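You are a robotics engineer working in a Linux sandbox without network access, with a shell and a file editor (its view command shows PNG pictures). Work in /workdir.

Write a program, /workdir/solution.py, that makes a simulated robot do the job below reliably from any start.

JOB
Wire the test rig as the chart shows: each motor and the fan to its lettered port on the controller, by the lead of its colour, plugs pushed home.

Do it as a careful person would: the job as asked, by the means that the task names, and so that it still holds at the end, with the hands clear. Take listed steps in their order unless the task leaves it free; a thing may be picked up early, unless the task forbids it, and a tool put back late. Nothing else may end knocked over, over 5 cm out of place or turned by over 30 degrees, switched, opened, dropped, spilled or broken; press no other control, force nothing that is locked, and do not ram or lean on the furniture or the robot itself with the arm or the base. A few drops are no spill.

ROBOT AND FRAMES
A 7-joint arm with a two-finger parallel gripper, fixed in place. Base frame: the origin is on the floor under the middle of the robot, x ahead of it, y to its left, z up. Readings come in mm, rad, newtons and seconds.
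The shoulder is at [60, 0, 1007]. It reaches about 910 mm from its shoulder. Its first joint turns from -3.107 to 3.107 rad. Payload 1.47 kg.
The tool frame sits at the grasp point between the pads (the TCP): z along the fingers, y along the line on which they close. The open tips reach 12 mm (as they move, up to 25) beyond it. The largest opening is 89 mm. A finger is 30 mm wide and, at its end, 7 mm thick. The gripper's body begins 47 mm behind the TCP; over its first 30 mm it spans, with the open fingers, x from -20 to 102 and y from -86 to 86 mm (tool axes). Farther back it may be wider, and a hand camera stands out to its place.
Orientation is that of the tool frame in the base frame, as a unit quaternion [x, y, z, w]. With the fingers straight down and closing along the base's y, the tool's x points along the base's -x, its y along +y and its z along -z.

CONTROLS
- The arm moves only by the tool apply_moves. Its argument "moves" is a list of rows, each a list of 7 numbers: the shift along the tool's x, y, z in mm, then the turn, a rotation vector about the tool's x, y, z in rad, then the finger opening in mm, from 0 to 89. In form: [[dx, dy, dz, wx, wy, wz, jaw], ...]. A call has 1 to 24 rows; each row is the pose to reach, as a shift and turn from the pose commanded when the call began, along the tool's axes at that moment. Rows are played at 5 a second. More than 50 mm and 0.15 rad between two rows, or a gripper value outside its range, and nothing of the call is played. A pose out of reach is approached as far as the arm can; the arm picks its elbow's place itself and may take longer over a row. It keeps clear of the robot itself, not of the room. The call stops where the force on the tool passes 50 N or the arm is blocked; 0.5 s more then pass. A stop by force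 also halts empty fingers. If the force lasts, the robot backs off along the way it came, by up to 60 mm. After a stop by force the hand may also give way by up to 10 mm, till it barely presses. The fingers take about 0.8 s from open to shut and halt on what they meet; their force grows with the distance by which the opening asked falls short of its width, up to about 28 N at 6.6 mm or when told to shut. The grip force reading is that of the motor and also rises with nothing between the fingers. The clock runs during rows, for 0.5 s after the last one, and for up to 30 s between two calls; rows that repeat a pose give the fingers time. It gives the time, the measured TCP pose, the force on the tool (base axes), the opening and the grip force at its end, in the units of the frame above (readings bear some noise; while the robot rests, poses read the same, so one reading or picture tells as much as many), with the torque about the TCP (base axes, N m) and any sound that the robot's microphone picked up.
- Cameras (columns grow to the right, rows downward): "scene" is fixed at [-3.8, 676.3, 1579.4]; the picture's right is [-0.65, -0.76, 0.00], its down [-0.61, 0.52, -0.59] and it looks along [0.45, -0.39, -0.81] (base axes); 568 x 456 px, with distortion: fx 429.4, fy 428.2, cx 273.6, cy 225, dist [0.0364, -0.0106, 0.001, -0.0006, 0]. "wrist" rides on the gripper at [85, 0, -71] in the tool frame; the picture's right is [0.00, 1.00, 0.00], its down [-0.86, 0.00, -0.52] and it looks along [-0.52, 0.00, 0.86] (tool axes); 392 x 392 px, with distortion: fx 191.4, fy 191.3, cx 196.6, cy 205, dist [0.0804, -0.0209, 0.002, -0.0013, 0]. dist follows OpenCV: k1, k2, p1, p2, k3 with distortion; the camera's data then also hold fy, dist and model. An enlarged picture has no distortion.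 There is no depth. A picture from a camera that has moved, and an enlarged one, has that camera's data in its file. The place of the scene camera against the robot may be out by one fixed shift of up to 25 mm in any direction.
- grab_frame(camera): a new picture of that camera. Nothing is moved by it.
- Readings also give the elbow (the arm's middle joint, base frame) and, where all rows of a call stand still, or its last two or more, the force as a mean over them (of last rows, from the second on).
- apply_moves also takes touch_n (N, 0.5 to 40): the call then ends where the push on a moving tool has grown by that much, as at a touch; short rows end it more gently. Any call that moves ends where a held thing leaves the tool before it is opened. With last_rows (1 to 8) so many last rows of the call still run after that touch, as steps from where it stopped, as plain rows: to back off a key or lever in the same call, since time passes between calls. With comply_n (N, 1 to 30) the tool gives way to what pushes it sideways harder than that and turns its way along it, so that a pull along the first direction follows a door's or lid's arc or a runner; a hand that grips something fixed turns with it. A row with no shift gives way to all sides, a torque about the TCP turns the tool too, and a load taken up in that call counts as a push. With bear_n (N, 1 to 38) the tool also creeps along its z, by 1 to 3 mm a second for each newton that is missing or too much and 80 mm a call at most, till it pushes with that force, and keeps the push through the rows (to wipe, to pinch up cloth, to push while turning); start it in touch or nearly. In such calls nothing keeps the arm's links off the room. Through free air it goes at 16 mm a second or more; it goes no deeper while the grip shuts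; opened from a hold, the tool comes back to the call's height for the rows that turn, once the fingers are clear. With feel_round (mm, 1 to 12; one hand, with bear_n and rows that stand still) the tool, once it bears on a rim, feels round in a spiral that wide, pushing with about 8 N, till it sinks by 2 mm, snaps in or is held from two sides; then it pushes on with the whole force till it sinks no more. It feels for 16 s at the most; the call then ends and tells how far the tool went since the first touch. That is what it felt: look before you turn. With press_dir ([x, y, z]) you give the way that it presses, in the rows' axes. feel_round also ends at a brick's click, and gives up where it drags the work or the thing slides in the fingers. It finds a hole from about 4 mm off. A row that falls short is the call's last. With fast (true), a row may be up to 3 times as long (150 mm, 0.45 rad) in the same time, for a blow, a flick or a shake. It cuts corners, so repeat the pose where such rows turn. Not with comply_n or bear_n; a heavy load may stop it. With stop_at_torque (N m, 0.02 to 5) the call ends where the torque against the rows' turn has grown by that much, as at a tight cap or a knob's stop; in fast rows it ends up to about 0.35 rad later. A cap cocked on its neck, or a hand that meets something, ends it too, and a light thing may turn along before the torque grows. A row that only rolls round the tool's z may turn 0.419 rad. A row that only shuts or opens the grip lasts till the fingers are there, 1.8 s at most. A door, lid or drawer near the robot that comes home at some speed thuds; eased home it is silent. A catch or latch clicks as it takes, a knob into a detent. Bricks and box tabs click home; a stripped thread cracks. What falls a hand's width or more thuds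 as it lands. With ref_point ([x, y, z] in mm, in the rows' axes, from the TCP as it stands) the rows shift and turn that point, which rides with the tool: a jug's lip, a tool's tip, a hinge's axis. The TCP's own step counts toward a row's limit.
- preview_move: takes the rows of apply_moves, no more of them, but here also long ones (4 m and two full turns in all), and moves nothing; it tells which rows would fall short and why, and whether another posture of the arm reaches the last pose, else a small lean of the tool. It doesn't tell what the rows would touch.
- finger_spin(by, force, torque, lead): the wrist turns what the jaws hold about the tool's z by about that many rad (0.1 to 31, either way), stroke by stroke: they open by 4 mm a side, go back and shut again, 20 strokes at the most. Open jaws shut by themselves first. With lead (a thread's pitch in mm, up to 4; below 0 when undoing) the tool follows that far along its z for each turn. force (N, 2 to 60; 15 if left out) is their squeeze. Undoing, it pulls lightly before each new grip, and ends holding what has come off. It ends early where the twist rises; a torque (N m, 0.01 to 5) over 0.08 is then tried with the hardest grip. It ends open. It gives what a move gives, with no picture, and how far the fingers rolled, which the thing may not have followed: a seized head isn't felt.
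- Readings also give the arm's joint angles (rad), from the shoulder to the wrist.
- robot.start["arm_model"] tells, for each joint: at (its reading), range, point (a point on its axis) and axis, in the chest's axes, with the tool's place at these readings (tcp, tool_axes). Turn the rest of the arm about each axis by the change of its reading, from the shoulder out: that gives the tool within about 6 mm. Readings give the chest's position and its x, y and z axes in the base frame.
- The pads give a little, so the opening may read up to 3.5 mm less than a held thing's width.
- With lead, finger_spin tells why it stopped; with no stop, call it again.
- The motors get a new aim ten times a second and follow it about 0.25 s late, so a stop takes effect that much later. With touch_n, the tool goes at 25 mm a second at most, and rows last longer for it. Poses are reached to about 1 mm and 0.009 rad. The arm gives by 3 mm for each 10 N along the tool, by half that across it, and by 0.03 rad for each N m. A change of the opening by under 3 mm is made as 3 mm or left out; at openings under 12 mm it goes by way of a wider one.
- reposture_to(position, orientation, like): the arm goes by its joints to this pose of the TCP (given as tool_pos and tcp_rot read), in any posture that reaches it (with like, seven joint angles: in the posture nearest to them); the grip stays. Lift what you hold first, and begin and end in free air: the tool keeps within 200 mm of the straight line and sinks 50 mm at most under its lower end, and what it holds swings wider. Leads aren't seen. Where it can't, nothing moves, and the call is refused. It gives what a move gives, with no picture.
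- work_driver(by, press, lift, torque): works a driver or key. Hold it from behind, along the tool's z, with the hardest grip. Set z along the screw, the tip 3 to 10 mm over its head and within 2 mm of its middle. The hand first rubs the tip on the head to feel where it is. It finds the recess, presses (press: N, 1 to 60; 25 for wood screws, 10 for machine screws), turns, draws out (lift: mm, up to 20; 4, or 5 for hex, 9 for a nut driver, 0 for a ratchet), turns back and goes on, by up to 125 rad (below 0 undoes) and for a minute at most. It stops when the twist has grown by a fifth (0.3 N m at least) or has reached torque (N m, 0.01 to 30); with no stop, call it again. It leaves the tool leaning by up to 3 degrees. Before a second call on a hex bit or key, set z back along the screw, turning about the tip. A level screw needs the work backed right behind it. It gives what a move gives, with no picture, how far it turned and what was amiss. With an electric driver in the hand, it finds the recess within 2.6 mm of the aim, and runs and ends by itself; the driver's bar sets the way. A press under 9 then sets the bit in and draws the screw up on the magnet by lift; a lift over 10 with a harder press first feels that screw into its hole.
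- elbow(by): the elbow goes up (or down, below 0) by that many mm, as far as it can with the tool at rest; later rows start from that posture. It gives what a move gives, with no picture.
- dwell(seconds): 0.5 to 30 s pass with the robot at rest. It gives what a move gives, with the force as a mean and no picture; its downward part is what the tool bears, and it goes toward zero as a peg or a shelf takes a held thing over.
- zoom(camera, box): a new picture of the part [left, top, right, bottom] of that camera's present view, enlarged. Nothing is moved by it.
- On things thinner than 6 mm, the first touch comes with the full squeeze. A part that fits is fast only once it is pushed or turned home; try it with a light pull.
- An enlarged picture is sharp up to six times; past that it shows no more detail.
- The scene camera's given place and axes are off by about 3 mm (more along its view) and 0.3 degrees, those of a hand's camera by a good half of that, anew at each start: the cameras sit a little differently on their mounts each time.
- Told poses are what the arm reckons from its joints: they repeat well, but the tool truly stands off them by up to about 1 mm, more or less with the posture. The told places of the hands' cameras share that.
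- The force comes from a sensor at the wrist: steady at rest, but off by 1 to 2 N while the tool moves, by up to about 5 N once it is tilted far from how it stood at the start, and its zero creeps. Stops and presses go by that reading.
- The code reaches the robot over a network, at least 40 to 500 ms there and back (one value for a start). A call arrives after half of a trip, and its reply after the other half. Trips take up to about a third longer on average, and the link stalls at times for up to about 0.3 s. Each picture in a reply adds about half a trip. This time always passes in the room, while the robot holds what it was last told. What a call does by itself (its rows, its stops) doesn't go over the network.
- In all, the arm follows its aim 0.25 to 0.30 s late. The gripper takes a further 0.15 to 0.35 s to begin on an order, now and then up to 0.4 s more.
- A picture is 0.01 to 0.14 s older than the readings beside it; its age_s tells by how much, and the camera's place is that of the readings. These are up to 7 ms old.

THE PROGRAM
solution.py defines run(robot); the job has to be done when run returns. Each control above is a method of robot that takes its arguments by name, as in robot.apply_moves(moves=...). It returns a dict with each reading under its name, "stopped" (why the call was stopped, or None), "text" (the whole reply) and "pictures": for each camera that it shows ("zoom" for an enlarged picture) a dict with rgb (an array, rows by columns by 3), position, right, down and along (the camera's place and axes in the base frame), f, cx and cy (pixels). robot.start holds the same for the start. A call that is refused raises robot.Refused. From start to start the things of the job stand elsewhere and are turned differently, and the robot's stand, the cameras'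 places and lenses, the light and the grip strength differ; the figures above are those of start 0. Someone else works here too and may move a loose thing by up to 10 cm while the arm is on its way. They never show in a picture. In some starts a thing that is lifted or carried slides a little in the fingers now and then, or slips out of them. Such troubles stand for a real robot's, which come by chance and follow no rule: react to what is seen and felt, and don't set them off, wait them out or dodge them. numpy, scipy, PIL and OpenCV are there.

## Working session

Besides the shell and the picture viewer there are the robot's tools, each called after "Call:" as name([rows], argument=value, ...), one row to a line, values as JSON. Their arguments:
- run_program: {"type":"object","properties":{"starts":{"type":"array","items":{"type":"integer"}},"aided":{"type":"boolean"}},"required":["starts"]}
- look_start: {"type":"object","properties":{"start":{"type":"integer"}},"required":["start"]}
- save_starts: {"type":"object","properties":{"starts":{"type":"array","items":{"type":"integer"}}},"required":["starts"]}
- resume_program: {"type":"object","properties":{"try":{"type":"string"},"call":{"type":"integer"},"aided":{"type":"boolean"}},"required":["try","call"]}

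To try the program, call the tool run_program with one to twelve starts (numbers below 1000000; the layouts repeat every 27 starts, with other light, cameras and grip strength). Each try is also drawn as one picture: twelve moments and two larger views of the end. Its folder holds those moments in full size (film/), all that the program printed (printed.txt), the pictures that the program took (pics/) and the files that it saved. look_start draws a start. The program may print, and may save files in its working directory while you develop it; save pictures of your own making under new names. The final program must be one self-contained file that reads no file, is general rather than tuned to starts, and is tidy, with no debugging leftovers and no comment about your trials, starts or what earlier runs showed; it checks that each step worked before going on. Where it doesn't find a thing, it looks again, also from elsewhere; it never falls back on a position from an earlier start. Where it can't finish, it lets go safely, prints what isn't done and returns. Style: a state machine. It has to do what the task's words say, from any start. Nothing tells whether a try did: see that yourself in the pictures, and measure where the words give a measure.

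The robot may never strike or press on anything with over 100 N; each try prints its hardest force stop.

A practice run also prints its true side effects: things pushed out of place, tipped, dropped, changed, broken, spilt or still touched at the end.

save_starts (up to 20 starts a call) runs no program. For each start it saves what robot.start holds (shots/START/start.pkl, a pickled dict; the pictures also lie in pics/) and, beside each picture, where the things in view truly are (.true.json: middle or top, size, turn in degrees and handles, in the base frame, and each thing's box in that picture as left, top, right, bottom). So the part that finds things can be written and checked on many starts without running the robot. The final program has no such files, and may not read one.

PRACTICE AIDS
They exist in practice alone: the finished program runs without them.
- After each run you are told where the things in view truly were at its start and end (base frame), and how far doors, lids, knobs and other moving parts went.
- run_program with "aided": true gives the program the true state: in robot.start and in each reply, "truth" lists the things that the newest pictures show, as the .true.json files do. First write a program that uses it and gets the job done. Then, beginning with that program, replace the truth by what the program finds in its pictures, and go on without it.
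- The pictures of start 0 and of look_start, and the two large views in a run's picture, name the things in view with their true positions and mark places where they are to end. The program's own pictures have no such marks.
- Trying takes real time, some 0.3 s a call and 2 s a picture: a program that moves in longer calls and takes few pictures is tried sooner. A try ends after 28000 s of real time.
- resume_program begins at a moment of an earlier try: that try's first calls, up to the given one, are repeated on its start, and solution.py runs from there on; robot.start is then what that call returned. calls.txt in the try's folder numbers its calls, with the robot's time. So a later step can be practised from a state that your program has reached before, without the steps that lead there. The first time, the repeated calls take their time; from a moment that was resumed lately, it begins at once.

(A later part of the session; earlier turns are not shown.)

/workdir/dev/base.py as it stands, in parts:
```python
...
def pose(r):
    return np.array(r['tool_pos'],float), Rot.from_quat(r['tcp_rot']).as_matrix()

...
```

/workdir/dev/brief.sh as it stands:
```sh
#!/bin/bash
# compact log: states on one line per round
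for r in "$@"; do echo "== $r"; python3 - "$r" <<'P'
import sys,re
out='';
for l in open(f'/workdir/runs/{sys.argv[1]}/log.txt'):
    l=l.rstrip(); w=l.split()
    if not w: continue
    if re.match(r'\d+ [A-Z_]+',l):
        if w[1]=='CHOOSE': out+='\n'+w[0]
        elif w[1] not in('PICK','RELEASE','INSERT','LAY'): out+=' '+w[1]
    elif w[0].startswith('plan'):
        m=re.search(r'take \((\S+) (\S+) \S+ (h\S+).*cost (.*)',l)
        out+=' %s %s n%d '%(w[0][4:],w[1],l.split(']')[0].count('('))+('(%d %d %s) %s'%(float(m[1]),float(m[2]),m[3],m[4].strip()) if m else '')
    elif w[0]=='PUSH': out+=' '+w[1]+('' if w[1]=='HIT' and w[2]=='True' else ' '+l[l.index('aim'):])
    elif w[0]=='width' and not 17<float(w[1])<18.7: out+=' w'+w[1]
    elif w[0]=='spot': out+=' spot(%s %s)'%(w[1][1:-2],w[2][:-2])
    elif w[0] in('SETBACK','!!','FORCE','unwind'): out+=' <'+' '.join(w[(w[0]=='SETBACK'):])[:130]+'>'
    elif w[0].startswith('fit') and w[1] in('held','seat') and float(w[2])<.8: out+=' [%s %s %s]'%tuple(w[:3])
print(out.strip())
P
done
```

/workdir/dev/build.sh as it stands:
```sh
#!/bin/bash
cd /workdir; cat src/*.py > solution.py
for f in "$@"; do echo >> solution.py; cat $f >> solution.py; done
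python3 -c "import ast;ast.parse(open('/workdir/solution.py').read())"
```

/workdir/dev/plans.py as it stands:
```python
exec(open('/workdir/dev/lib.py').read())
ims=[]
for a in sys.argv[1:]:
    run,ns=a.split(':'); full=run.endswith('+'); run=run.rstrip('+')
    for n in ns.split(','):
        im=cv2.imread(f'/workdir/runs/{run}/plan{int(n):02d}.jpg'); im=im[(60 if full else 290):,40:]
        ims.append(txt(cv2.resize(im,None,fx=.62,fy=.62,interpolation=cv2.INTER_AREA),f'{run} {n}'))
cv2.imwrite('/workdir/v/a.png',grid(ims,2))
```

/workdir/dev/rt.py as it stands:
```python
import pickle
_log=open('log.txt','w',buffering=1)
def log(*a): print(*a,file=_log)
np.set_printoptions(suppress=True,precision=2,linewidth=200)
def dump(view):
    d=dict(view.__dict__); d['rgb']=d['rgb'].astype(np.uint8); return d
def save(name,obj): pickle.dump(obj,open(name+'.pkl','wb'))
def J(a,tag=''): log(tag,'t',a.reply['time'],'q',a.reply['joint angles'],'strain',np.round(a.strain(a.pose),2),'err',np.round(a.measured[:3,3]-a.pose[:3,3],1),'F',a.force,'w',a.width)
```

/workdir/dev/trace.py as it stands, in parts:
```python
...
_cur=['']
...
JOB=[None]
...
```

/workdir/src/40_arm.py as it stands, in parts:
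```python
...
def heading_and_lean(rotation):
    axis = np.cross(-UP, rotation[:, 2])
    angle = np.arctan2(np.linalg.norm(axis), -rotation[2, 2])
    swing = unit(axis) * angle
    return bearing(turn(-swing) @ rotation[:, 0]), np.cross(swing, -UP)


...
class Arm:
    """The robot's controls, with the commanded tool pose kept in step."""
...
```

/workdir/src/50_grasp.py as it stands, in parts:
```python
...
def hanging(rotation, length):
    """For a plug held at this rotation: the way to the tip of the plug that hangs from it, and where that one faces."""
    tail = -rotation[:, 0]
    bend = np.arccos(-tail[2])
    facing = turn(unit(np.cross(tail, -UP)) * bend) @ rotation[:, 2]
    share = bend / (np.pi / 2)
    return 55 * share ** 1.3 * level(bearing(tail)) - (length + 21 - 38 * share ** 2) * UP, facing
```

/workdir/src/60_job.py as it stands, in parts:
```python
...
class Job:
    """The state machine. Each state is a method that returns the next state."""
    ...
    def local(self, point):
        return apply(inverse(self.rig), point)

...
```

```bash
cd /workdir; sed -i "s/out+=' <'+' '.join(w\[(w\[0\]=='SETBACK'):\])\[:130\]+'>'/out+=' <'+' '.join(w[1:]).replace('Setback(','').replace('None ','').replace('out of reach, approached as far as the arm can','OOR')[:80]+'>'/" dev/brief.sh; dev/brief.sh 017_start16 | cut -c1-260 | head -48
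```

```text
== 017_start16
FIND_RIG CALIBRATE READ_RIG SURVEY
75 01 green n2 (-80 -64 h0) 3.1 firm to -80 HIT
118 02 green n1 (-354 -78 h156) 0.0 firm to -190 HIT
152 03 blue n2 (-14 -128 h180) 0.5 firm to 79 HIT
196 04 blue n1 (326 -166 h12) 1.9 firm to 189 HIT
238 05 red n2 (-350 -16 h174) 0.0 firm to -275 HIT
279 06 red n1 (138 -60 h0) 0.0 firm to 40 HIT
318 07 yellow n2 (-258 128 h180) 0.0 firm to -39 RELAY HOIST spot(360 -100) HIT
389 08 yellow n1 (374 -170 h-18) 0.0 firm to 274 HIT
428 09 white n2 (-214 170 h-174) 0.0 firm to 0 RELAY HOIST spot(430 -100) PUT_DOWN
500 10 white n2 (230 -154 h0) 2.9 firm to 364 HIT
548 11 white n1 (-134 -124 h-168) 3.0 firm to 0 <576.0 stopped in row 1: the held thing left the tool; the commanded pose is now > <'stopped in row 1: the held thing left the tool; the commanded pose is now the m> RECOVER LET_GO
580 12 white n1 (-132 -124 h-168) 7.0 firm to 0 w20.1 [fit067 held 0.54] <'the plug does not show between the fingers')> RECOVER PUT_DOWN
610 13 white n1 (108 -92 h174) 0.0 firm to 0 <'the plug is not where it was')> RECOVER LET_GO
624 14 white n1 (108 -92 h174) 4.0 firm to 0 <'the plug is not where it was')> RECOVER LET_GO
638 15 white n1 (108 -92 h174) 8.0 firm to 0 <'the plug is not where it was')> RECOVER LET_GO
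654 16 white n1  UNPLUG <673.4 ['heard: pop']> HOIST <684.2 ['heard: pop, pop, pop']> <690.2 ['heard: pop']> spot(430 -100) HIT
717 17 white n0  UNPLUG <747.2 ['heard: pop']> HOIST spot(-80 -100) HIT
793 18 white n0  UNPLUG <825.7 ['heard: pop']> HOIST spot(430 -100) HIT
877 19 white n0  UNPLUG <905.6 ['heard: pop']> HOIST spot(-80 -100) HIT
952 20 white n0  UNPLUG <984.9 ['heard: pop']> HOIST spot(430 -100) HIT
1029 21 white n0  UNPLUG <1059.5 ['heard: pop']> HOIST spot(-90 -100) [fit096 held 0.78] MISS aim 0.5 err [ -0.9 -13.3   3.5] F [-0.  1. -0.] [(-1, 4.7), (3, 4.7), (8, 4.6), (12, 4.5), (15, 4.4), (19, 4.3), (22, 4.2), (25, 4.1), (27, 3.0), (-1, 13.3), 't23'] [
1155 22 white n0  UNPLUG <1188.1 ['heard: pop']> HOIST spot(430 -100) HIT
1232 23 white n0  UNPLUG <1260.2 ['heard: pop']> HOIST <1265.6 ['heard: thud']> spot(-80 -100) HIT
1305 24 white n0  UNPLUG <1337.4 ['heard: pop']> HOIST <1343.3 ['heard: thud']> spot(430 -100) HIT
1383 25 white n0  UNPLUG <1409.6 ['heard: pop']> HOIST <1438.2 ['heard: thud, thud']> spot(-90 -100) HIT
1462 26 white n0  UNPLUG <1494.2 ['heard: pop']> HOIST <1500.2 ['heard: thud']> <1505.9 ['heard: thud, thud, thud']> spot(-80 -100) HIT
1547 27 white n0  UNPLUG <1578.6 ['heard: pop']> HOIST spot(-80 -100) HIT
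1624 28 white n0  UNPLUG <1656.1 ['heard: pop']> HOIST spot(-80 -100) HIT
1712 29 white n1  CHECK [fit128 seat 0.00] [fit129 seat 0.00] [fit130 seat 0.00]
1723 30 red n0  UNPLUG [fit131 seat 0.00] [fit132 seat 0.00] [fit133 seat 0.00]
1749 31 red n0  RAKE <'the lead cannot be reached')> RECOVER LET_GO
1753 32 red n0  RAKE <'the lead cannot be reached')> RECOVER LET_GO
1772 33 red n0  RAKE <'the lead cannot be reached')> RECOVER LET_GO
1790 34 red n0  RAKE <'the lead cannot be reached')> RECOVER LET_GO
1808 35 red n0  RAKE <'the lead cannot be reached')> RECOVER LET_GO
1826 36 red n0  RAKE <'the lead cannot be reached')> RECOVER LET_GO
1842 37 red n0  RAKE <'the lead cannot be reached')> RECOVER LET_GO
1862 38 red n0  RAKE <'the lead cannot be reached')> RECOVER LET_GO
1882 39 red n0  RAKE <'the lead cannot be reached')> RECOVER LET_GO
1900 40 red n0  RAKE <'the lead cannot be reached')> RECOVER LET_GO FINISH
```

```bash
cd /workdir; python3 dev/plans.py 017_start16:9,10,11,12,13,16,17,18,19,29; awk '/^4[2-9][0-9] (PICK|HOIST|LAY|INS|PUT)/,/^500/' runs/017_start16/log.txt | grep -v "look 0.[0-6]" | cut -c1-140 | head -14;  awk '/^548 CH/,/^624/' runs/017_start16/log.txt | cut -c1-140
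```

```text
444 PICK white
   fit049 look 0.95 (-214.7 169.0 5.8 h-177 u0 r1) moved [ 0.8  1.  -0.2] intool [  8.9  -0.9 111.6] pitch 1.7 roll -1.6
   fit050 look 0.92 (-214.9 169.2 5.8 h-176 u0 r-0) moved [ 0.2 -0.2  0.1] intool [ 7.2  0.6 54.7] pitch 2.1 roll 0.3
   fit051 look 0.93 (-214.7 169.1 5.4 h-176 u0 r-0) moved [-0.2  0.1 -0.4] intool [ 9.4 -0.1 21.6] pitch 1.6 roll 0.0
   width 18.0 tool (-204.6 169.8 26.6 h-176 u2 r180)
   fit052 held 0.83 (-215.0 170.0 64.2 h-176 u10 r-1) moved [-0.2 -0.7 -0.6] intool [ 9.1  0.7 22.2] pitch -7.2 roll 0.3
461 HOIST white
471 LAY white
   spot (430.0 -100.0 6.0 h0 u0 r0)
484 INSERT white
   fit053 held 0.94 (1.1 -50.9 69.7 h90 u4 r0) moved [-0.2  0.2 -0.5] intool [ 9.   0.6 22.7] pitch -11.6 roll -0.0
488 PUT_DOWN white
500 CHOOSE white
548 CHOOSE white
   plan11 white ['(-134.0 -124.0 6.0 h-168 u0 r0)'] take (-134.0 -124.0 6.0 h-168 u0 r0) cost 3.0 firm to 0 
560 PICK white
   fit061 look 0.96 (-129.6 -123.5 8.2 h-168 u-12 r11) moved [-4.5  0.5  2.2] intool [  3.   10.8 110.1] pitch 13.7 roll -1.4
   fit062 look 1.00 (-129.3 -122.9 7.6 h-168 u-12 r-1) moved [-0.2 -0.7 -0.5] intool [ 9.8  1.4 56.3] pitch 1.9 roll 5.7
   fit063 look 0.94 (-128.9 -122.5 7.3 h-168 u-9 r-1) moved [-0.4 -0.4 -0.4] intool [ 7.5  1.2 22. ] pitch -1.2 roll 5.5
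   !! 576.0 stopped in row 1: the held thing left the tool; the commanded pose is now the measured one []
   width 18.0 tool (-126.6 -120.4 30.2 h-167 u-10 r-175)
   SETBACK Setback('stopped in row 1: the held thing left the tool; the commanded pose is now the measured one') 
576 RECOVER white
576 LET_GO white
580 CHOOSE white
   plan12 white ['(-132.0 -124.0 6.0 h-168 u0 r0)'] take (-132.0 -124.0 6.0 h-168 u0 r0) cost 7.0 firm to 0 
584 PICK white
   fit064 look 0.90 (-127.5 -122.8 7.4 h-167 u-11 r-1) moved [-4.6 -0.2  1.4] intool [  2.9  12.8 111.1] pitch 12.7 roll 10.6
   fit065 look 0.99 (-127.3 -122.9 7.4 h-167 u-11 r-1) moved [-0.1  0.2 -0. ] intool [10.   0.6 55.3] pitch 2.6 roll 5.7
   fit066 look 0.91 (-127.2 -123.0 7.5 h-167 u-11 r-1) moved [-0.2  0.1  0.1] intool [ 7.4  0.3 21.5] pitch 1.8 roll 6.2
   width 20.1 tool (-123.8 -120.4 29.8 h-166 u-9 r-175)
   fit067 held 0.54 (-128.7 -120.3 68.6 h-167 u10 r7) moved [-2.7 -1.5  1.9] intool [ 4.8  1.3 19.4] pitch -19.4 roll -1.9
   SETBACK Setback('the plug does not show between the fingers') 
600 RECOVER white
600 PUT_DOWN white
610 CHOOSE white
   plan13 white ['(108.0 -92.0 6.0 h174 u0 r0)'] take (108.0 -92.0 6.0 h174 u0 r0) cost 0.0 firm to 0 
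613 PICK white
   fit068 look 0.42 (112.7 -90.5 8.6 h171 u-3 r2) moved [-4.5 -2.   2.6] intool [  2.7   2.3 106.8] pitch 5.5 roll -1.2
   fit069 look 0.44 (110.2 -92.6 9.7 h170 u6 r88) moved [-2.3  0.7 -0.4] intool [  5.   -0.  105.8] pitch -4.4 roll -84.9
   SETBACK Setback('the plug is not where it was') 
622 RECOVER white
622 LET_GO white
624 CHOOSE white
```

View /workdir/v/a.png

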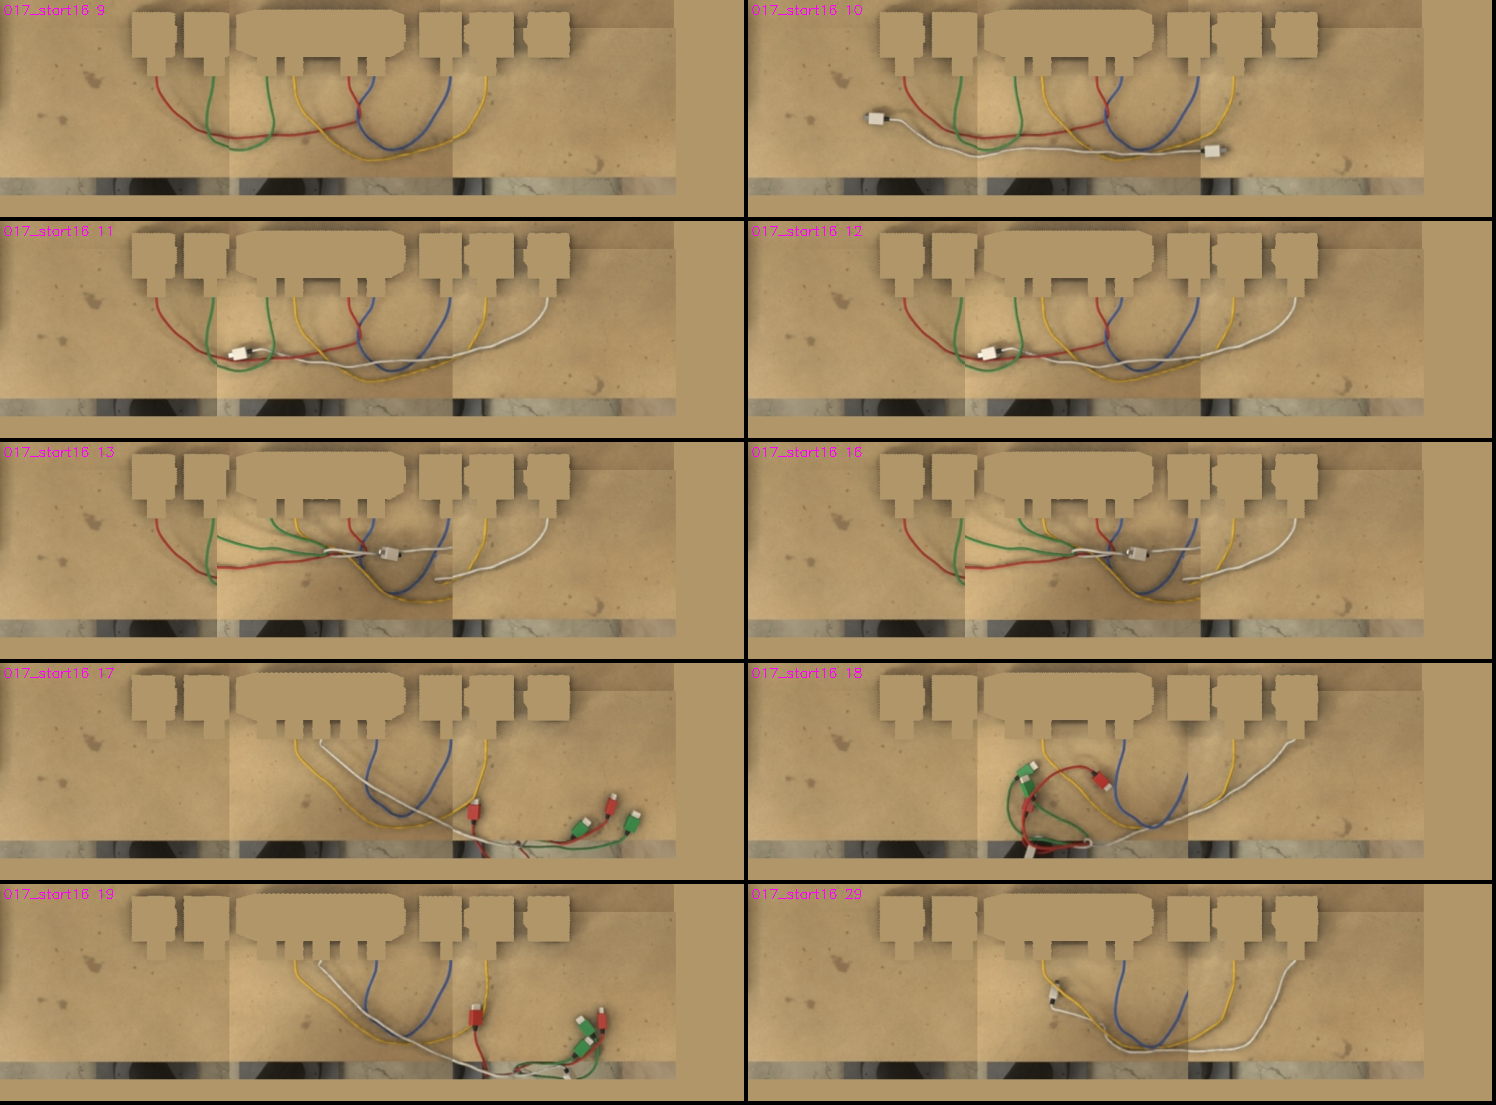

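```bash
cd /workdir; dev/brief.sh 017_start{0,10,25} | cut -c1-250
```

```text
== 017_start0
FIND_RIG CALIBRATE READ_RIG SURVEY
68 01 green n2 (-372 -8 h174) 4.1 firm to -190 RELAY HOIST spot(-320 -130) HIT
131 02 green n1 (-358 -140 h174) 0.2 firm to -190 HIT
166 03 blue n2 (-38 -120 h-174) 0.2 firm to 80 HIT
211 04 blue n1 (312 -110 h30) 0.5 firm to 190 HIT
247 05 red n2 (-404 -72 h-174) 0.0 firm to -275 RELAY HOIST spot(-360 -100) HIT
320 06 red n1 (-396 -90 h162) 0.0 firm to -275 HIT
367 07 yellow n2 (-232 102 h180) 1.5 firm to -40 RELAY HOIST spot(360 -100) HIT
432 08 yellow n1 (366 -168 h0) 0.0 firm to 275 HIT
470 09 white n2 (198 140 h0) 1.0 firm to 365 RELAY HOIST spot(430 -100) HIT
553 10 white n1 (456 30 h-24) 10.2 weak to 365 w19.4 HIT
609 11 white n1  CHECK [fit068 seat 0.77] FINISH
== 017_start10
FIND_RIG CALIBRATE READ_RIG SURVEY
96 01 green n2 (-394 -126 h-162) 0.8 firm to -190 RELAY HOIST spot(-320 -100) HIT
179 02 green n1 (-358 -100 h168) 3.0 firm to -190 HIT
228 03 blue n2 (80 -112 h-174) 0.7 firm to 80 HIT
283 04 blue n1 (360 -100 h12) 1.4 firm to 189 HIT
340 05 red n2 (-258 -52 h180) 2.9 firm to -275 HIT
393 06 red n1 (162 -54 h6) 0.3 firm to 39 HIT
452 07 yellow n2 (-302 136 h180) 1.0 firm to -39 RELAY HOIST spot(360 -100) HIT
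544 08 yellow n1 (370 -186 h0) 0.7 firm to 275 HIT
599 09 white n2 (-200 158 h180) 1.5 firm to 0 RELAY w18.8 [fit056 held 0.77] HOIST spot(430 -100) HIT
686 10 white n0  UNPLUG <725.7 ['heard: pop']> HOIST spot(430 -100) HIT
775 11 white n1 (442 -124 h0) 0.0 firm to 365 HIT
825 12 white n1  CHECK FINISH
== 017_start25
FIND_RIG CALIBRATE READ_RIG SURVEY
64 01 green n2 (-114 -170 h-30) 0.3 firm to -79 HIT
99 02 green n1 (-354 -68 h156) 3.3 firm to -189 HIT
135 03 blue n2 (130 -152 h-162) 0.1 firm to 79 HIT
185 04 blue n1 (366 -82 h18) 0.0 firm to 189 HIT
218 05 red n2 (-226 -144 h-174) 0.0 firm to -274 HIT
262 06 red n1 (164 -116 h6) 0.3 firm to 39 HIT
302 07 yellow n2 (214 118 h-6) 0.5 firm to 274 RELAY HOIST spot(360 -100) HIT
386 08 yellow n1 (388 -100 h0) 1.7 firm to 274 HIT
426 09 white n2 (278 164 h-6) 10.7 weak to 364 RELAY w18.9 HOIST spot(430 -100) HIT aim 0.5 err [2.8 9.7 4.2] F [  1. -30.  12.] [(1, -0.4), (7, -0.6), (11, -0.8), (19, -0.9), (22, -1.2), (9, -9.6), (15, -9.6), (23, -9.6), (30, -9.7), 't15'] UNPLUG [
548 10 white n1 (456 36 h-18) 3.5 firm to 364 w18.9 HIT
590 11 white n1  CHECK [fit074 seat 0.73] FINISH
```

```bash
cd /workdir; awk '/^426 CH/,/^590/' runs/017_start25/log.txt | grep -v "look 0.[0-6]" | cut -c1-230 | sed -n 7,26p; grep -h "PUSH HIT" runs/017_start{0,10}/log.txt | sed 's/.*err//' | cut -c1-100 | head -20; python3 dev/plans.py 017_start10:8,10 017_start0:8,10 017_start25:8,10
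```

```text
   width 18.9 tool (267.7 157.4 30.0 h-11 u6 r-166)
   fit055 held 0.95 (277.8 157.1 64.8 h-10 u1 r-3) moved [-0.1 -0.8 -0. ] intool [ 8.6  0.8 27.2] pitch 6.4 roll 16.5
458 HOIST white
468 LAY white
   spot (430.0 -100.0 6.0 h0 u0 r0)
496 INSERT white
   fit056 held 0.90 (-1.0 -52.9 70.2 h91 u0 r6) moved [ 0.4  0.4 -0.5] intool [ 9.   0.5 27.8] pitch 6.2 roll 10.7
   PUSH HIT False white socket [ 0.1 -0.2 40.1] aim 0.5 err [2.8 9.7 4.2] F [  1. -30.  12.] [(1, -0.4), (7, -0.6), (11, -0.8), (19, -0.9), (22, -1.2), (9, -9.6), (15, -9.6), (23, -9.6), (30, -9.7), 't15']
516 RELEASE white
   fit057 seat 0.85 (-0.1 -14.8 38.8 h90 u0 r0) moved [-2.5  0.2 -1.3] intool [88.7 -3.  96.2] pitch 22.0 roll 0.1
522 UNPLUG white
   fit058 seat 0.86 (-0.5 -14.9 38.9 h90 u0 r0) moved [-2.6  0.6 -1.2] intool [88.  -1.4 96.1] pitch 22.1 roll 0.4
   width 17.8 tool (-0.5 -25.7 58.4 h90 u6 r-180)
   fit059 held 0.79 (-0.4 -56.2 69.0 h90 u5 r-0) moved [-1.6  0.4  0. ] intool [ 7.3 -0.4 20.3] pitch 1.1 roll 0.7
535 INSERT white
   fit060 held 0.83 (0.3 -52.9 69.5 h90 u-0 r0) moved [-0.3 -0.1 -0.3] intool [ 7.  -0.3 20.6] pitch 1.3 roll 0.3
   PUSH HIT True white socket [ 0.1 -0.2 40.1] aim 0.5 err [0.2 3.1 0.6] F [-0. -0. -0.] [(0, -3.1), 't6']
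543 RELEASE white
   fit061 seat 1.00 (-0.4 -12.0 40.1 h90 u-0 r0) moved [ 0.2  0.5 -0. ] intool [92.  -3.1 96.3] pitch 22.1 roll -0.1
548 CHOOSE white
 [0.1 1.3 0.4] F [ 0. -2.  0.] [(2, -1.3), 't7']
 [0.8 0.5 1.7] F [-0. -1.  0.] [(1, -0.5), 't7']
 [0.6 0.6 1.7] F [ 0. -1. -0.] [(1, -0.6), 't7']
 [0.  0.8 1.1] F [ 0. -2. -0.] [(2, -0.8), 't8']
 [0.2 1.3 0.9] F [ 0. -2. -0.] [(2, -1.3), 't6']
 [-0.1  3.4  1. ] F [  4. -22.   8.] [(2, -0.4), (8, -0.4), (13, -0.5), (19, -0.7), (23, -1.2), (22,
 [0.5 1.3 0.1] F [-1. -1. -1.] [(1, -1.3), 't6']
 [0.5 0.9 1. ] F [ 0. -1. -1.] [(1, -0.9), 't6']
 [0.1 0.9 0.6] F [ 0. -1. -1.] [(1, -0.9), 't6']
 [0.  3.4 0. ] F [ -9. -23.   6.] [(1, 1.3), (7, 1.2), (11, 1.1), (18, 1.1), (21, 0.8), (25, 0.5), (
 [-0.3  5.1  1.7] F [ -0. -22.   8.] [(0, -1.5), (7, -1.7), (12, -1.8), (18, -1.9), (21, -2.7), (22,
 [-0.6  2.6  2.2] F [ 0. -1.  0.] [(1, -2.6), 't9']
 [-0.3  2.3  1.2] F [-0.  0.  0.] [(0, -2.3), 't9']
 [0.4 5.7 1. ] F [ -6. -22.   7.] [(1, -0.4), (7, -0.4), (12, -0.6), (17, -0.7), (24, -1.0), (25, -1
 [-0.7  2.4  1.5] F [-0. -0.  0.] [(0, -2.4), 't7']
 [-0.5  2.5  2.1] F [ 0.  0. -0.] [(0, -2.5), 't14']
 [-0.4  2.2  2.1] F [ 0. -1.  0.] [(1, -2.2), 't18']
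 [-1.2  1.8  1.7] F [-1. -1. -1.] [(1, -1.8), 't13']
 [-0.   2.6 -0.2] F [ -1. -17.   7.] [(0, 0.2), (6, 0.1), (11, 0.0), (17, -0.4), (17, -2.6), 't12']
 [0.  1.3 0.2] F [-0.  1. -1.] [(-1, -1.3), 't7']
```

View /workdir/v/a.png

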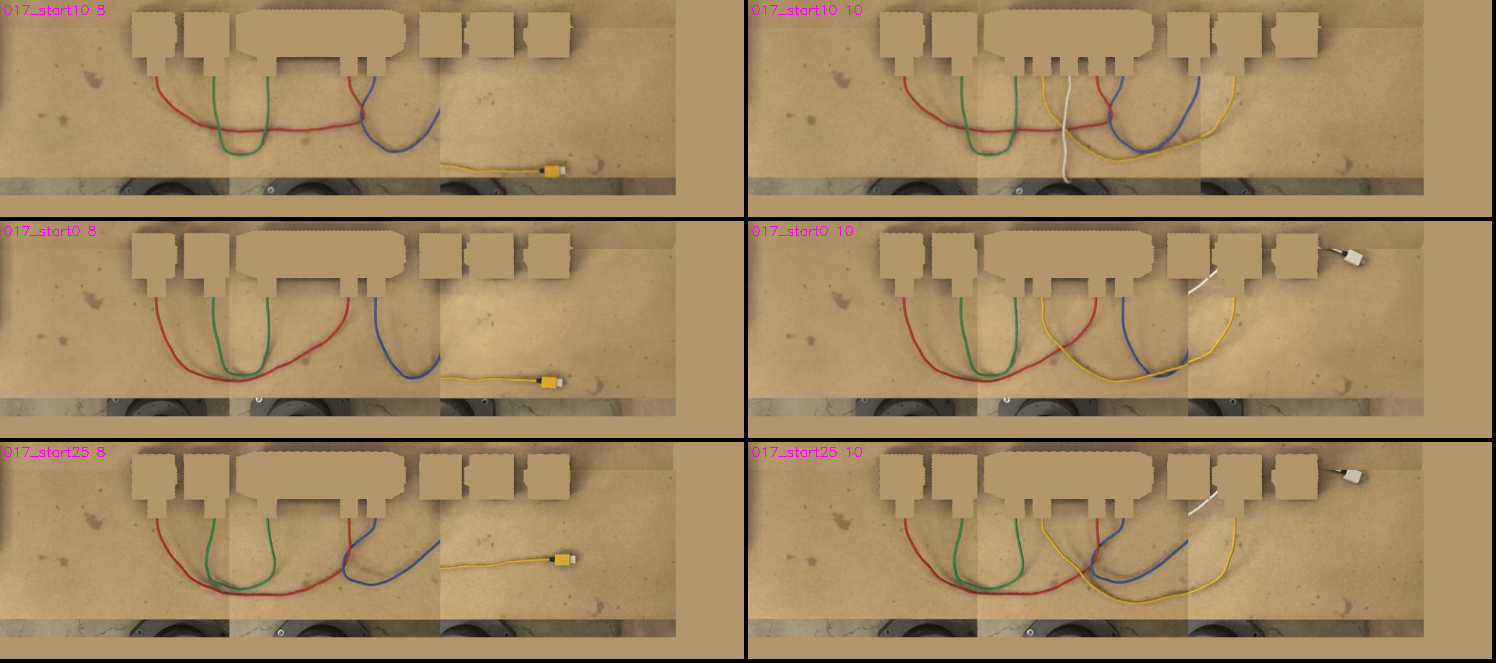

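```bash
cd /workdir; cat > dev/x_land.py <<'E'
class Done(BaseException): pass
Job.rank=lambda self,lead:(lead.colour not in('white','yellow'),len(lead.empty),lead.colour)
def probe(tag,n):
    j=JOB[0]; out=[]
    for i in range(n):
        r=j.robot.grab_frame(camera='scene'); T=r['truth']; T=T['things'] if isinstance(T,dict) else T
        ps=[j.local(np.array(t['centre'])) for t in T if t['name'].startswith(j.lead.colour+' plug')]
        ps=[p for p in ps if np.linalg.norm(p-j.local(j.arm.pose[:3,3]))>60]
        out.append('%.1f:'%r['time']+(' '.join('%d'%v for v in ps[0]) if ps else '-'))
    a=j.arm; h,lean=heading_and_lean(j.rig[:3,:3].T@a.pose[:3,:3])
    held=a.pose@j.held; reach,_=hanging(held[:3,:3],j.lead.length)
    log('   P',tag,'tool',np.round(j.local(a.pose[:3,3])),'h%d'%np.degrees(h),'lean',np.round(np.degrees(lean[:2])),'pred',np.round(j.local(held[:3,3]+reach)),out)
_play=Arm.play
def play(self,poses,touch=None):
    t0=self.reply['time']
    r=_play(self,poses,touch)
    if _cur[0] in('hoist','lay'): probe('%s %drows %.1fs'%(_cur[0],len(poses),self.reply['time']-t0),4 if len(poses)==24 else 1)
    return r
Arm.play=play
_rel=Job.release
def release(self):
    probe('seated',1); r=_rel(self)
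    self.lead.rounds=99
    if all(l.rounds>50 for l in self.leads if l.colour in('white','yellow')): raise Done()
    return r
Job.release=release
_run=run
def run(robot):
    try: _run(robot)
    except Done: pass
E
dev/build.sh dev/rt.py dev/trace.py dev/x_land.py
```

```text
(no output)
```

Call:
run_program(starts=[0,10], aided=true)

```text
start 0: the program crashed; ended at 88 s after 79 calls; force stops 0; side effects: wi white lead a is still touched; picture: runs/018_start0/film.png
truly, at the start (base frame, mm): red lead middle [351.0, 368.0, 742.0]; red plug middle [162.0, 541.0, 746.0], turned 47.0 degrees; red plug middle [540.0, 194.0, 746.0], turned -133.0 degrees; green lead middle [346.0, 426.0, 743.0]; green plug middle [230.0, 563.0, 746.0], turned 40.0 degrees; green plug middle [461.0, 290.0, 746.0], turned -140.0 degrees; blue lead middle [517.0, 125.0, 743.0]; blue plug middle [388.0, 249.0, 746.0], turned 46.0 degrees; blue plug middle [646.0, 1.0, 746.0], turned -134.0 degrees; yellow lead middle [597.0, 372.0, 743.0]; yellow plug middle [406.0, 542.0, 746.0], turned 48.0 degrees; yellow plug middle [790.0, 202.0, 746.0], turned -130.0 degrees; white lead middle [547.0, 472.0, 742.0]; white plug middle [356.0, 680.0, 746.0], turned 42.0 degrees; white plug middle [737.0, 264.0, 746.0], turned -136.0 degrees
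truly, at the end (base frame, mm): red lead middle [351.0, 368.0, 742.0]; red plug middle [162.0, 541.0, 746.0], turned 47.0 degrees; red plug middle [540.0, 194.0, 746.0], turned -133.0 degrees; green lead middle [346.0, 426.0, 743.0]; green plug middle [230.0, 563.0, 746.0], turned 40.0 degrees; green plug middle [461.0, 290.0, 746.0], turned -140.0 degrees; blue lead middle [517.0, 125.0, 743.0]; blue plug middle [388.0, 249.0, 746.0], turned 46.0 degrees; blue plug middle [646.0, 1.0, 746.0], turned -134.0 degrees; yellow lead middle [597.0, 372.0, 743.0]; yellow plug middle [406.0, 542.0, 746.0], turned 48.0 degrees; yellow plug middle [790.0, 202.0, 746.0], turned -130.0 degrees; white lead middle [645.0, 371.0, 955.0]; white plug middle [576.0, 448.0, 1176.0], turned 43.0 degrees; white plug middle [728.0, 273.0, 747.0], turned -138.0 degrees; wiring chart middle [712.0, 591.0, 873.0], turned -57.0 degrees
Traceback (most recent call last):
  File "solution.py", line 1594, in run
    try: _run(robot)
         ~~~~^^^^^^^
  File "solution.py", line 1469, in run
    state = state()
  File "solution.py", line 1496, in new
    def new(self,*a,**k): return f(old,self,*a,**k)
                                 ~^^^^^^^^^^^^^^^^^
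  File "solution.py", line 1547, in _state
    try: r=old(self)
           ~~~^^^^^^
  File "solution.py", line 1099, in hoist
    arm.move(start, *stages[:3], step=35)
    ~~~~~~~~^^^^^^^^^^^^^^^^^^^^^^^^^^^^^
  File "solution.py", line 730, in move
    return any(self.play(poses[first:first + 24], touch) for first in range(0, len(poses), 24))
  File "solution.py", line 730, in <genexpr>
    return any(self.play(poses[first:first + 24], touch) for first in range(0, len(poses), 24))
               ~~~~~~~~~^^^^^^^^^^^^^^^^^^^^^^^^^^^^^^^^
  File "solution.py", line 1582, in play
    if _cur[0] in('hoist','lay'): probe('%s %drows %.1fs'%(_cur[0],len(poses),self.reply['time']-t0),4 if len(poses)==24 else 1)
                                  ~~~~~^^^^^^^^^^^^^^^^^^^^^^^^^^^^^^^^^^^^^^^^^^^^^^^^^^^^^^^^^^^^^^^^^^^^^^^^^^^^^^^^^^^^^^^^^
  File "solution.py", line 1574, in probe
    out.append('%.1f:'%r['time']+(' '.join('%d'%v for v in ps[0]) if ps else '-'))
                       ~^^^^^^^^
KeyError: 'time'

start 10: the program crashed; ended at 126 s after 79 calls; force stops 0; side effects: wi white lead a is still touched; picture: runs/018_start10/film.png
truly, at the start (base frame, mm): red lead middle [564.0, -81.0, 742.0]; red plug middle [567.0, 174.0, 746.0], turned 2.0 degrees; red plug middle [567.0, -337.0, 746.0], turned 180.0 degrees; green lead middle [550.0, 139.0, 744.0]; green plug middle [494.0, 309.0, 746.0], turned 15.0 degrees; green plug middle [606.0, -30.0, 746.0], turned -164.0 degrees; blue lead middle [524.0, -341.0, 743.0]; blue plug middle [508.0, -163.0, 746.0], turned 5.0 degrees; blue plug middle [541.0, -519.0, 746.0], turned -175.0 degrees; yellow lead middle [738.0, -38.0, 743.0]; yellow plug middle [756.0, 218.0, 746.0], turned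 -4.0 degrees; yellow plug middle [720.0, -294.0, 746.0], turned 176.0 degrees; white lead middle [777.0, -164.0, 742.0]; white plug middle [777.0, 118.0, 746.0], turned 0.0 degrees; white plug middle [776.0, -446.0, 746.0], turned 180.0 degrees
truly, at the end (base frame, mm): red lead middle [564.0, -81.0, 742.0]; red plug middle [567.0, 174.0, 746.0], turned 2.0 degrees; red plug middle [567.0, -337.0, 746.0], turned 180.0 degrees; green lead middle [550.0, 139.0, 744.0]; green plug middle [494.0, 309.0, 746.0], turned 15.0 degrees; green plug middle [606.0, -30.0, 746.0], turned -164.0 degrees; blue lead middle [524.0, -341.0, 743.0]; blue plug middle [508.0, -163.0, 746.0], turned 5.0 degrees; blue plug middle [541.0, -519.0, 746.0], turned -175.0 degrees; yellow lead middle [738.0, -38.0, 743.0]; yellow plug middle [756.0, 218.0, 746.0], turned -4.0 degrees; yellow plug middle [720.0, -294.0, 746.0], turned 176.0 degrees; white lead middle [773.0, -209.0, 962.0]; white plug middle [773.0, -70.0, 1178.0], turned 0.0 degrees; white plug middle [771.0, -367.0, 749.0], turned 179.0 degrees; wiring chart middle [952.0, 22.0, 873.0], turned -99.0 degrees
Traceback (most recent call last):
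  File "solution.py", line 1594, in run
    try: _run(robot)
         ~~~~^^^^^^^
  File "solution.py", line 1469, in run
    state = state()
  File "solution.py", line 1496, in new
    def new(self,*a,**k): return f(old,self,*a,**k)
                                 ~^^^^^^^^^^^^^^^^^
  File "solution.py", line 1547, in _state
    try: r=old(self)
           ~~~^^^^^^
  File "solution.py", line 1099, in hoist
    arm.move(start, *stages[:3], step=35)
    ~~~~~~~~^^^^^^^^^^^^^^^^^^^^^^^^^^^^^
  File "solution.py", line 730, in move
    return any(self.play(poses[first:first + 24], touch) for first in range(0, len(poses), 24))
  File "solution.py", line 730, in <genexpr>
    return any(self.play(poses[first:first + 24], touch) for first in range(0, len(poses), 24))
               ~~~~~~~~~^^^^^^^^^^^^^^^^^^^^^^^^^^^^^^^^
  File "solution.py", line 1582, in play
    if _cur[0] in('hoist','lay'): probe('%s %drows %.1fs'%(_cur[0],len(poses),self.reply['time']-t0),4 if len(poses)==24 else 1)
                                  ~~~~~^^^^^^^^^^^^^^^^^^^^^^^^^^^^^^^^^^^^^^^^^^^^^^^^^^^^^^^^^^^^^^^^^^^^^^^^^^^^^^^^^^^^^^^^^
  File "solution.py", line 1574, in probe
    out.append('%.1f:'%r['time']+(' '.join('%d'%v for v in ps[0]) if ps else '-'))
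                       ~^^^^^^^^
KeyError: 'time'
```

```bash
cd /workdir; ls; ls src dev; wc -l src/*; cat dev/build.sh; cat dev/x_land.py
```

```text
dev
pics
runs
shots
solution.py
src
start0
v
dev:
base.py
brief.sh
build.sh
e1.py
e2.py
e3.py
e4.py
e5.py
e6.py
e7.py
e8.py
ed.py
fits.py
jplot.py
kin.py
lib.py
mont.py
plans.py
rect.py
rigs.pkl
rigs_true.pkl
rt.py
t.py
t_bench.py
t_face.py
t_grasp.py
t_rig.py
t_view.py
trace.py
x_land.py
x_push.py

src:
10_core.py
20_rig.py
30_plug.py
35_map.py
40_arm.py
50_grasp.py
60_job.py
  202 src/10_core.py
  148 src/20_rig.py
  146 src/30_plug.py
  111 src/35_map.py
  214 src/40_arm.py
   98 src/50_grasp.py
  553 src/60_job.py
 1472 total
#!/bin/bash
cd /workdir; cat src/*.py > solution.py
for f in "$@"; do echo >> solution.py; cat $f >> solution.py; done
python3 -c "import ast;ast.parse(open('/workdir/solution.py').read())"
class Done(BaseException): pass
Job.rank=lambda self,lead:(lead.colour not in('white','yellow'),len(lead.empty),lead.colour)
def probe(tag,n):
    j=JOB[0]; out=[]
    for i in range(n):
        r=j.robot.grab_frame(camera='scene'); T=r['truth']; T=T['things'] if isinstance(T,dict) else T
        ps=[j.local(np.array(t['centre'])) for t in T if t['name'].startswith(j.lead.colour+' plug')]
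        ps=[p for p in ps if np.linalg.norm(p-j.local(j.arm.pose[:3,3]))>60]
        out.append('%.1f:'%r['time']+(' '.join('%d'%v for v in ps[0]) if ps else '-'))
    a=j.arm; h,lean=heading_and_lean(j.rig[:3,:3].T@a.pose[:3,:3])
    held=a.pose@j.held; reach,_=hanging(held[:3,:3],j.lead.length)
    log('   P',tag,'tool',np.round(j.local(a.pose[:3,3])),'h%d'%np.degrees(h),'lean',np.round(np.degrees(lean[:2])),'pred',np.round(j.local(held[:3,3]+reach)),out)
_play=Arm.play
def play(self,poses,touch=None):
    t0=self.reply['time']
    r=_play(self,poses,touch)
    if _cur[0] in('hoist','lay'): probe('%s %drows %.1fs'%(_cur[0],len(poses),self.reply['time']-t0),4 if len(poses)==24 else 1)
    return r
Arm.play=play
_rel=Job.release
def release(self):
    probe('seated',1); r=_rel(self)
    self.lead.rounds=99
    if all(l.rounds>50 for l in self.leads if l.colour in('white','yellow')): raise Done()
    return r
Job.release=release
_run=run
def run(robot):
    try: _run(robot)
    except Done: pass
```

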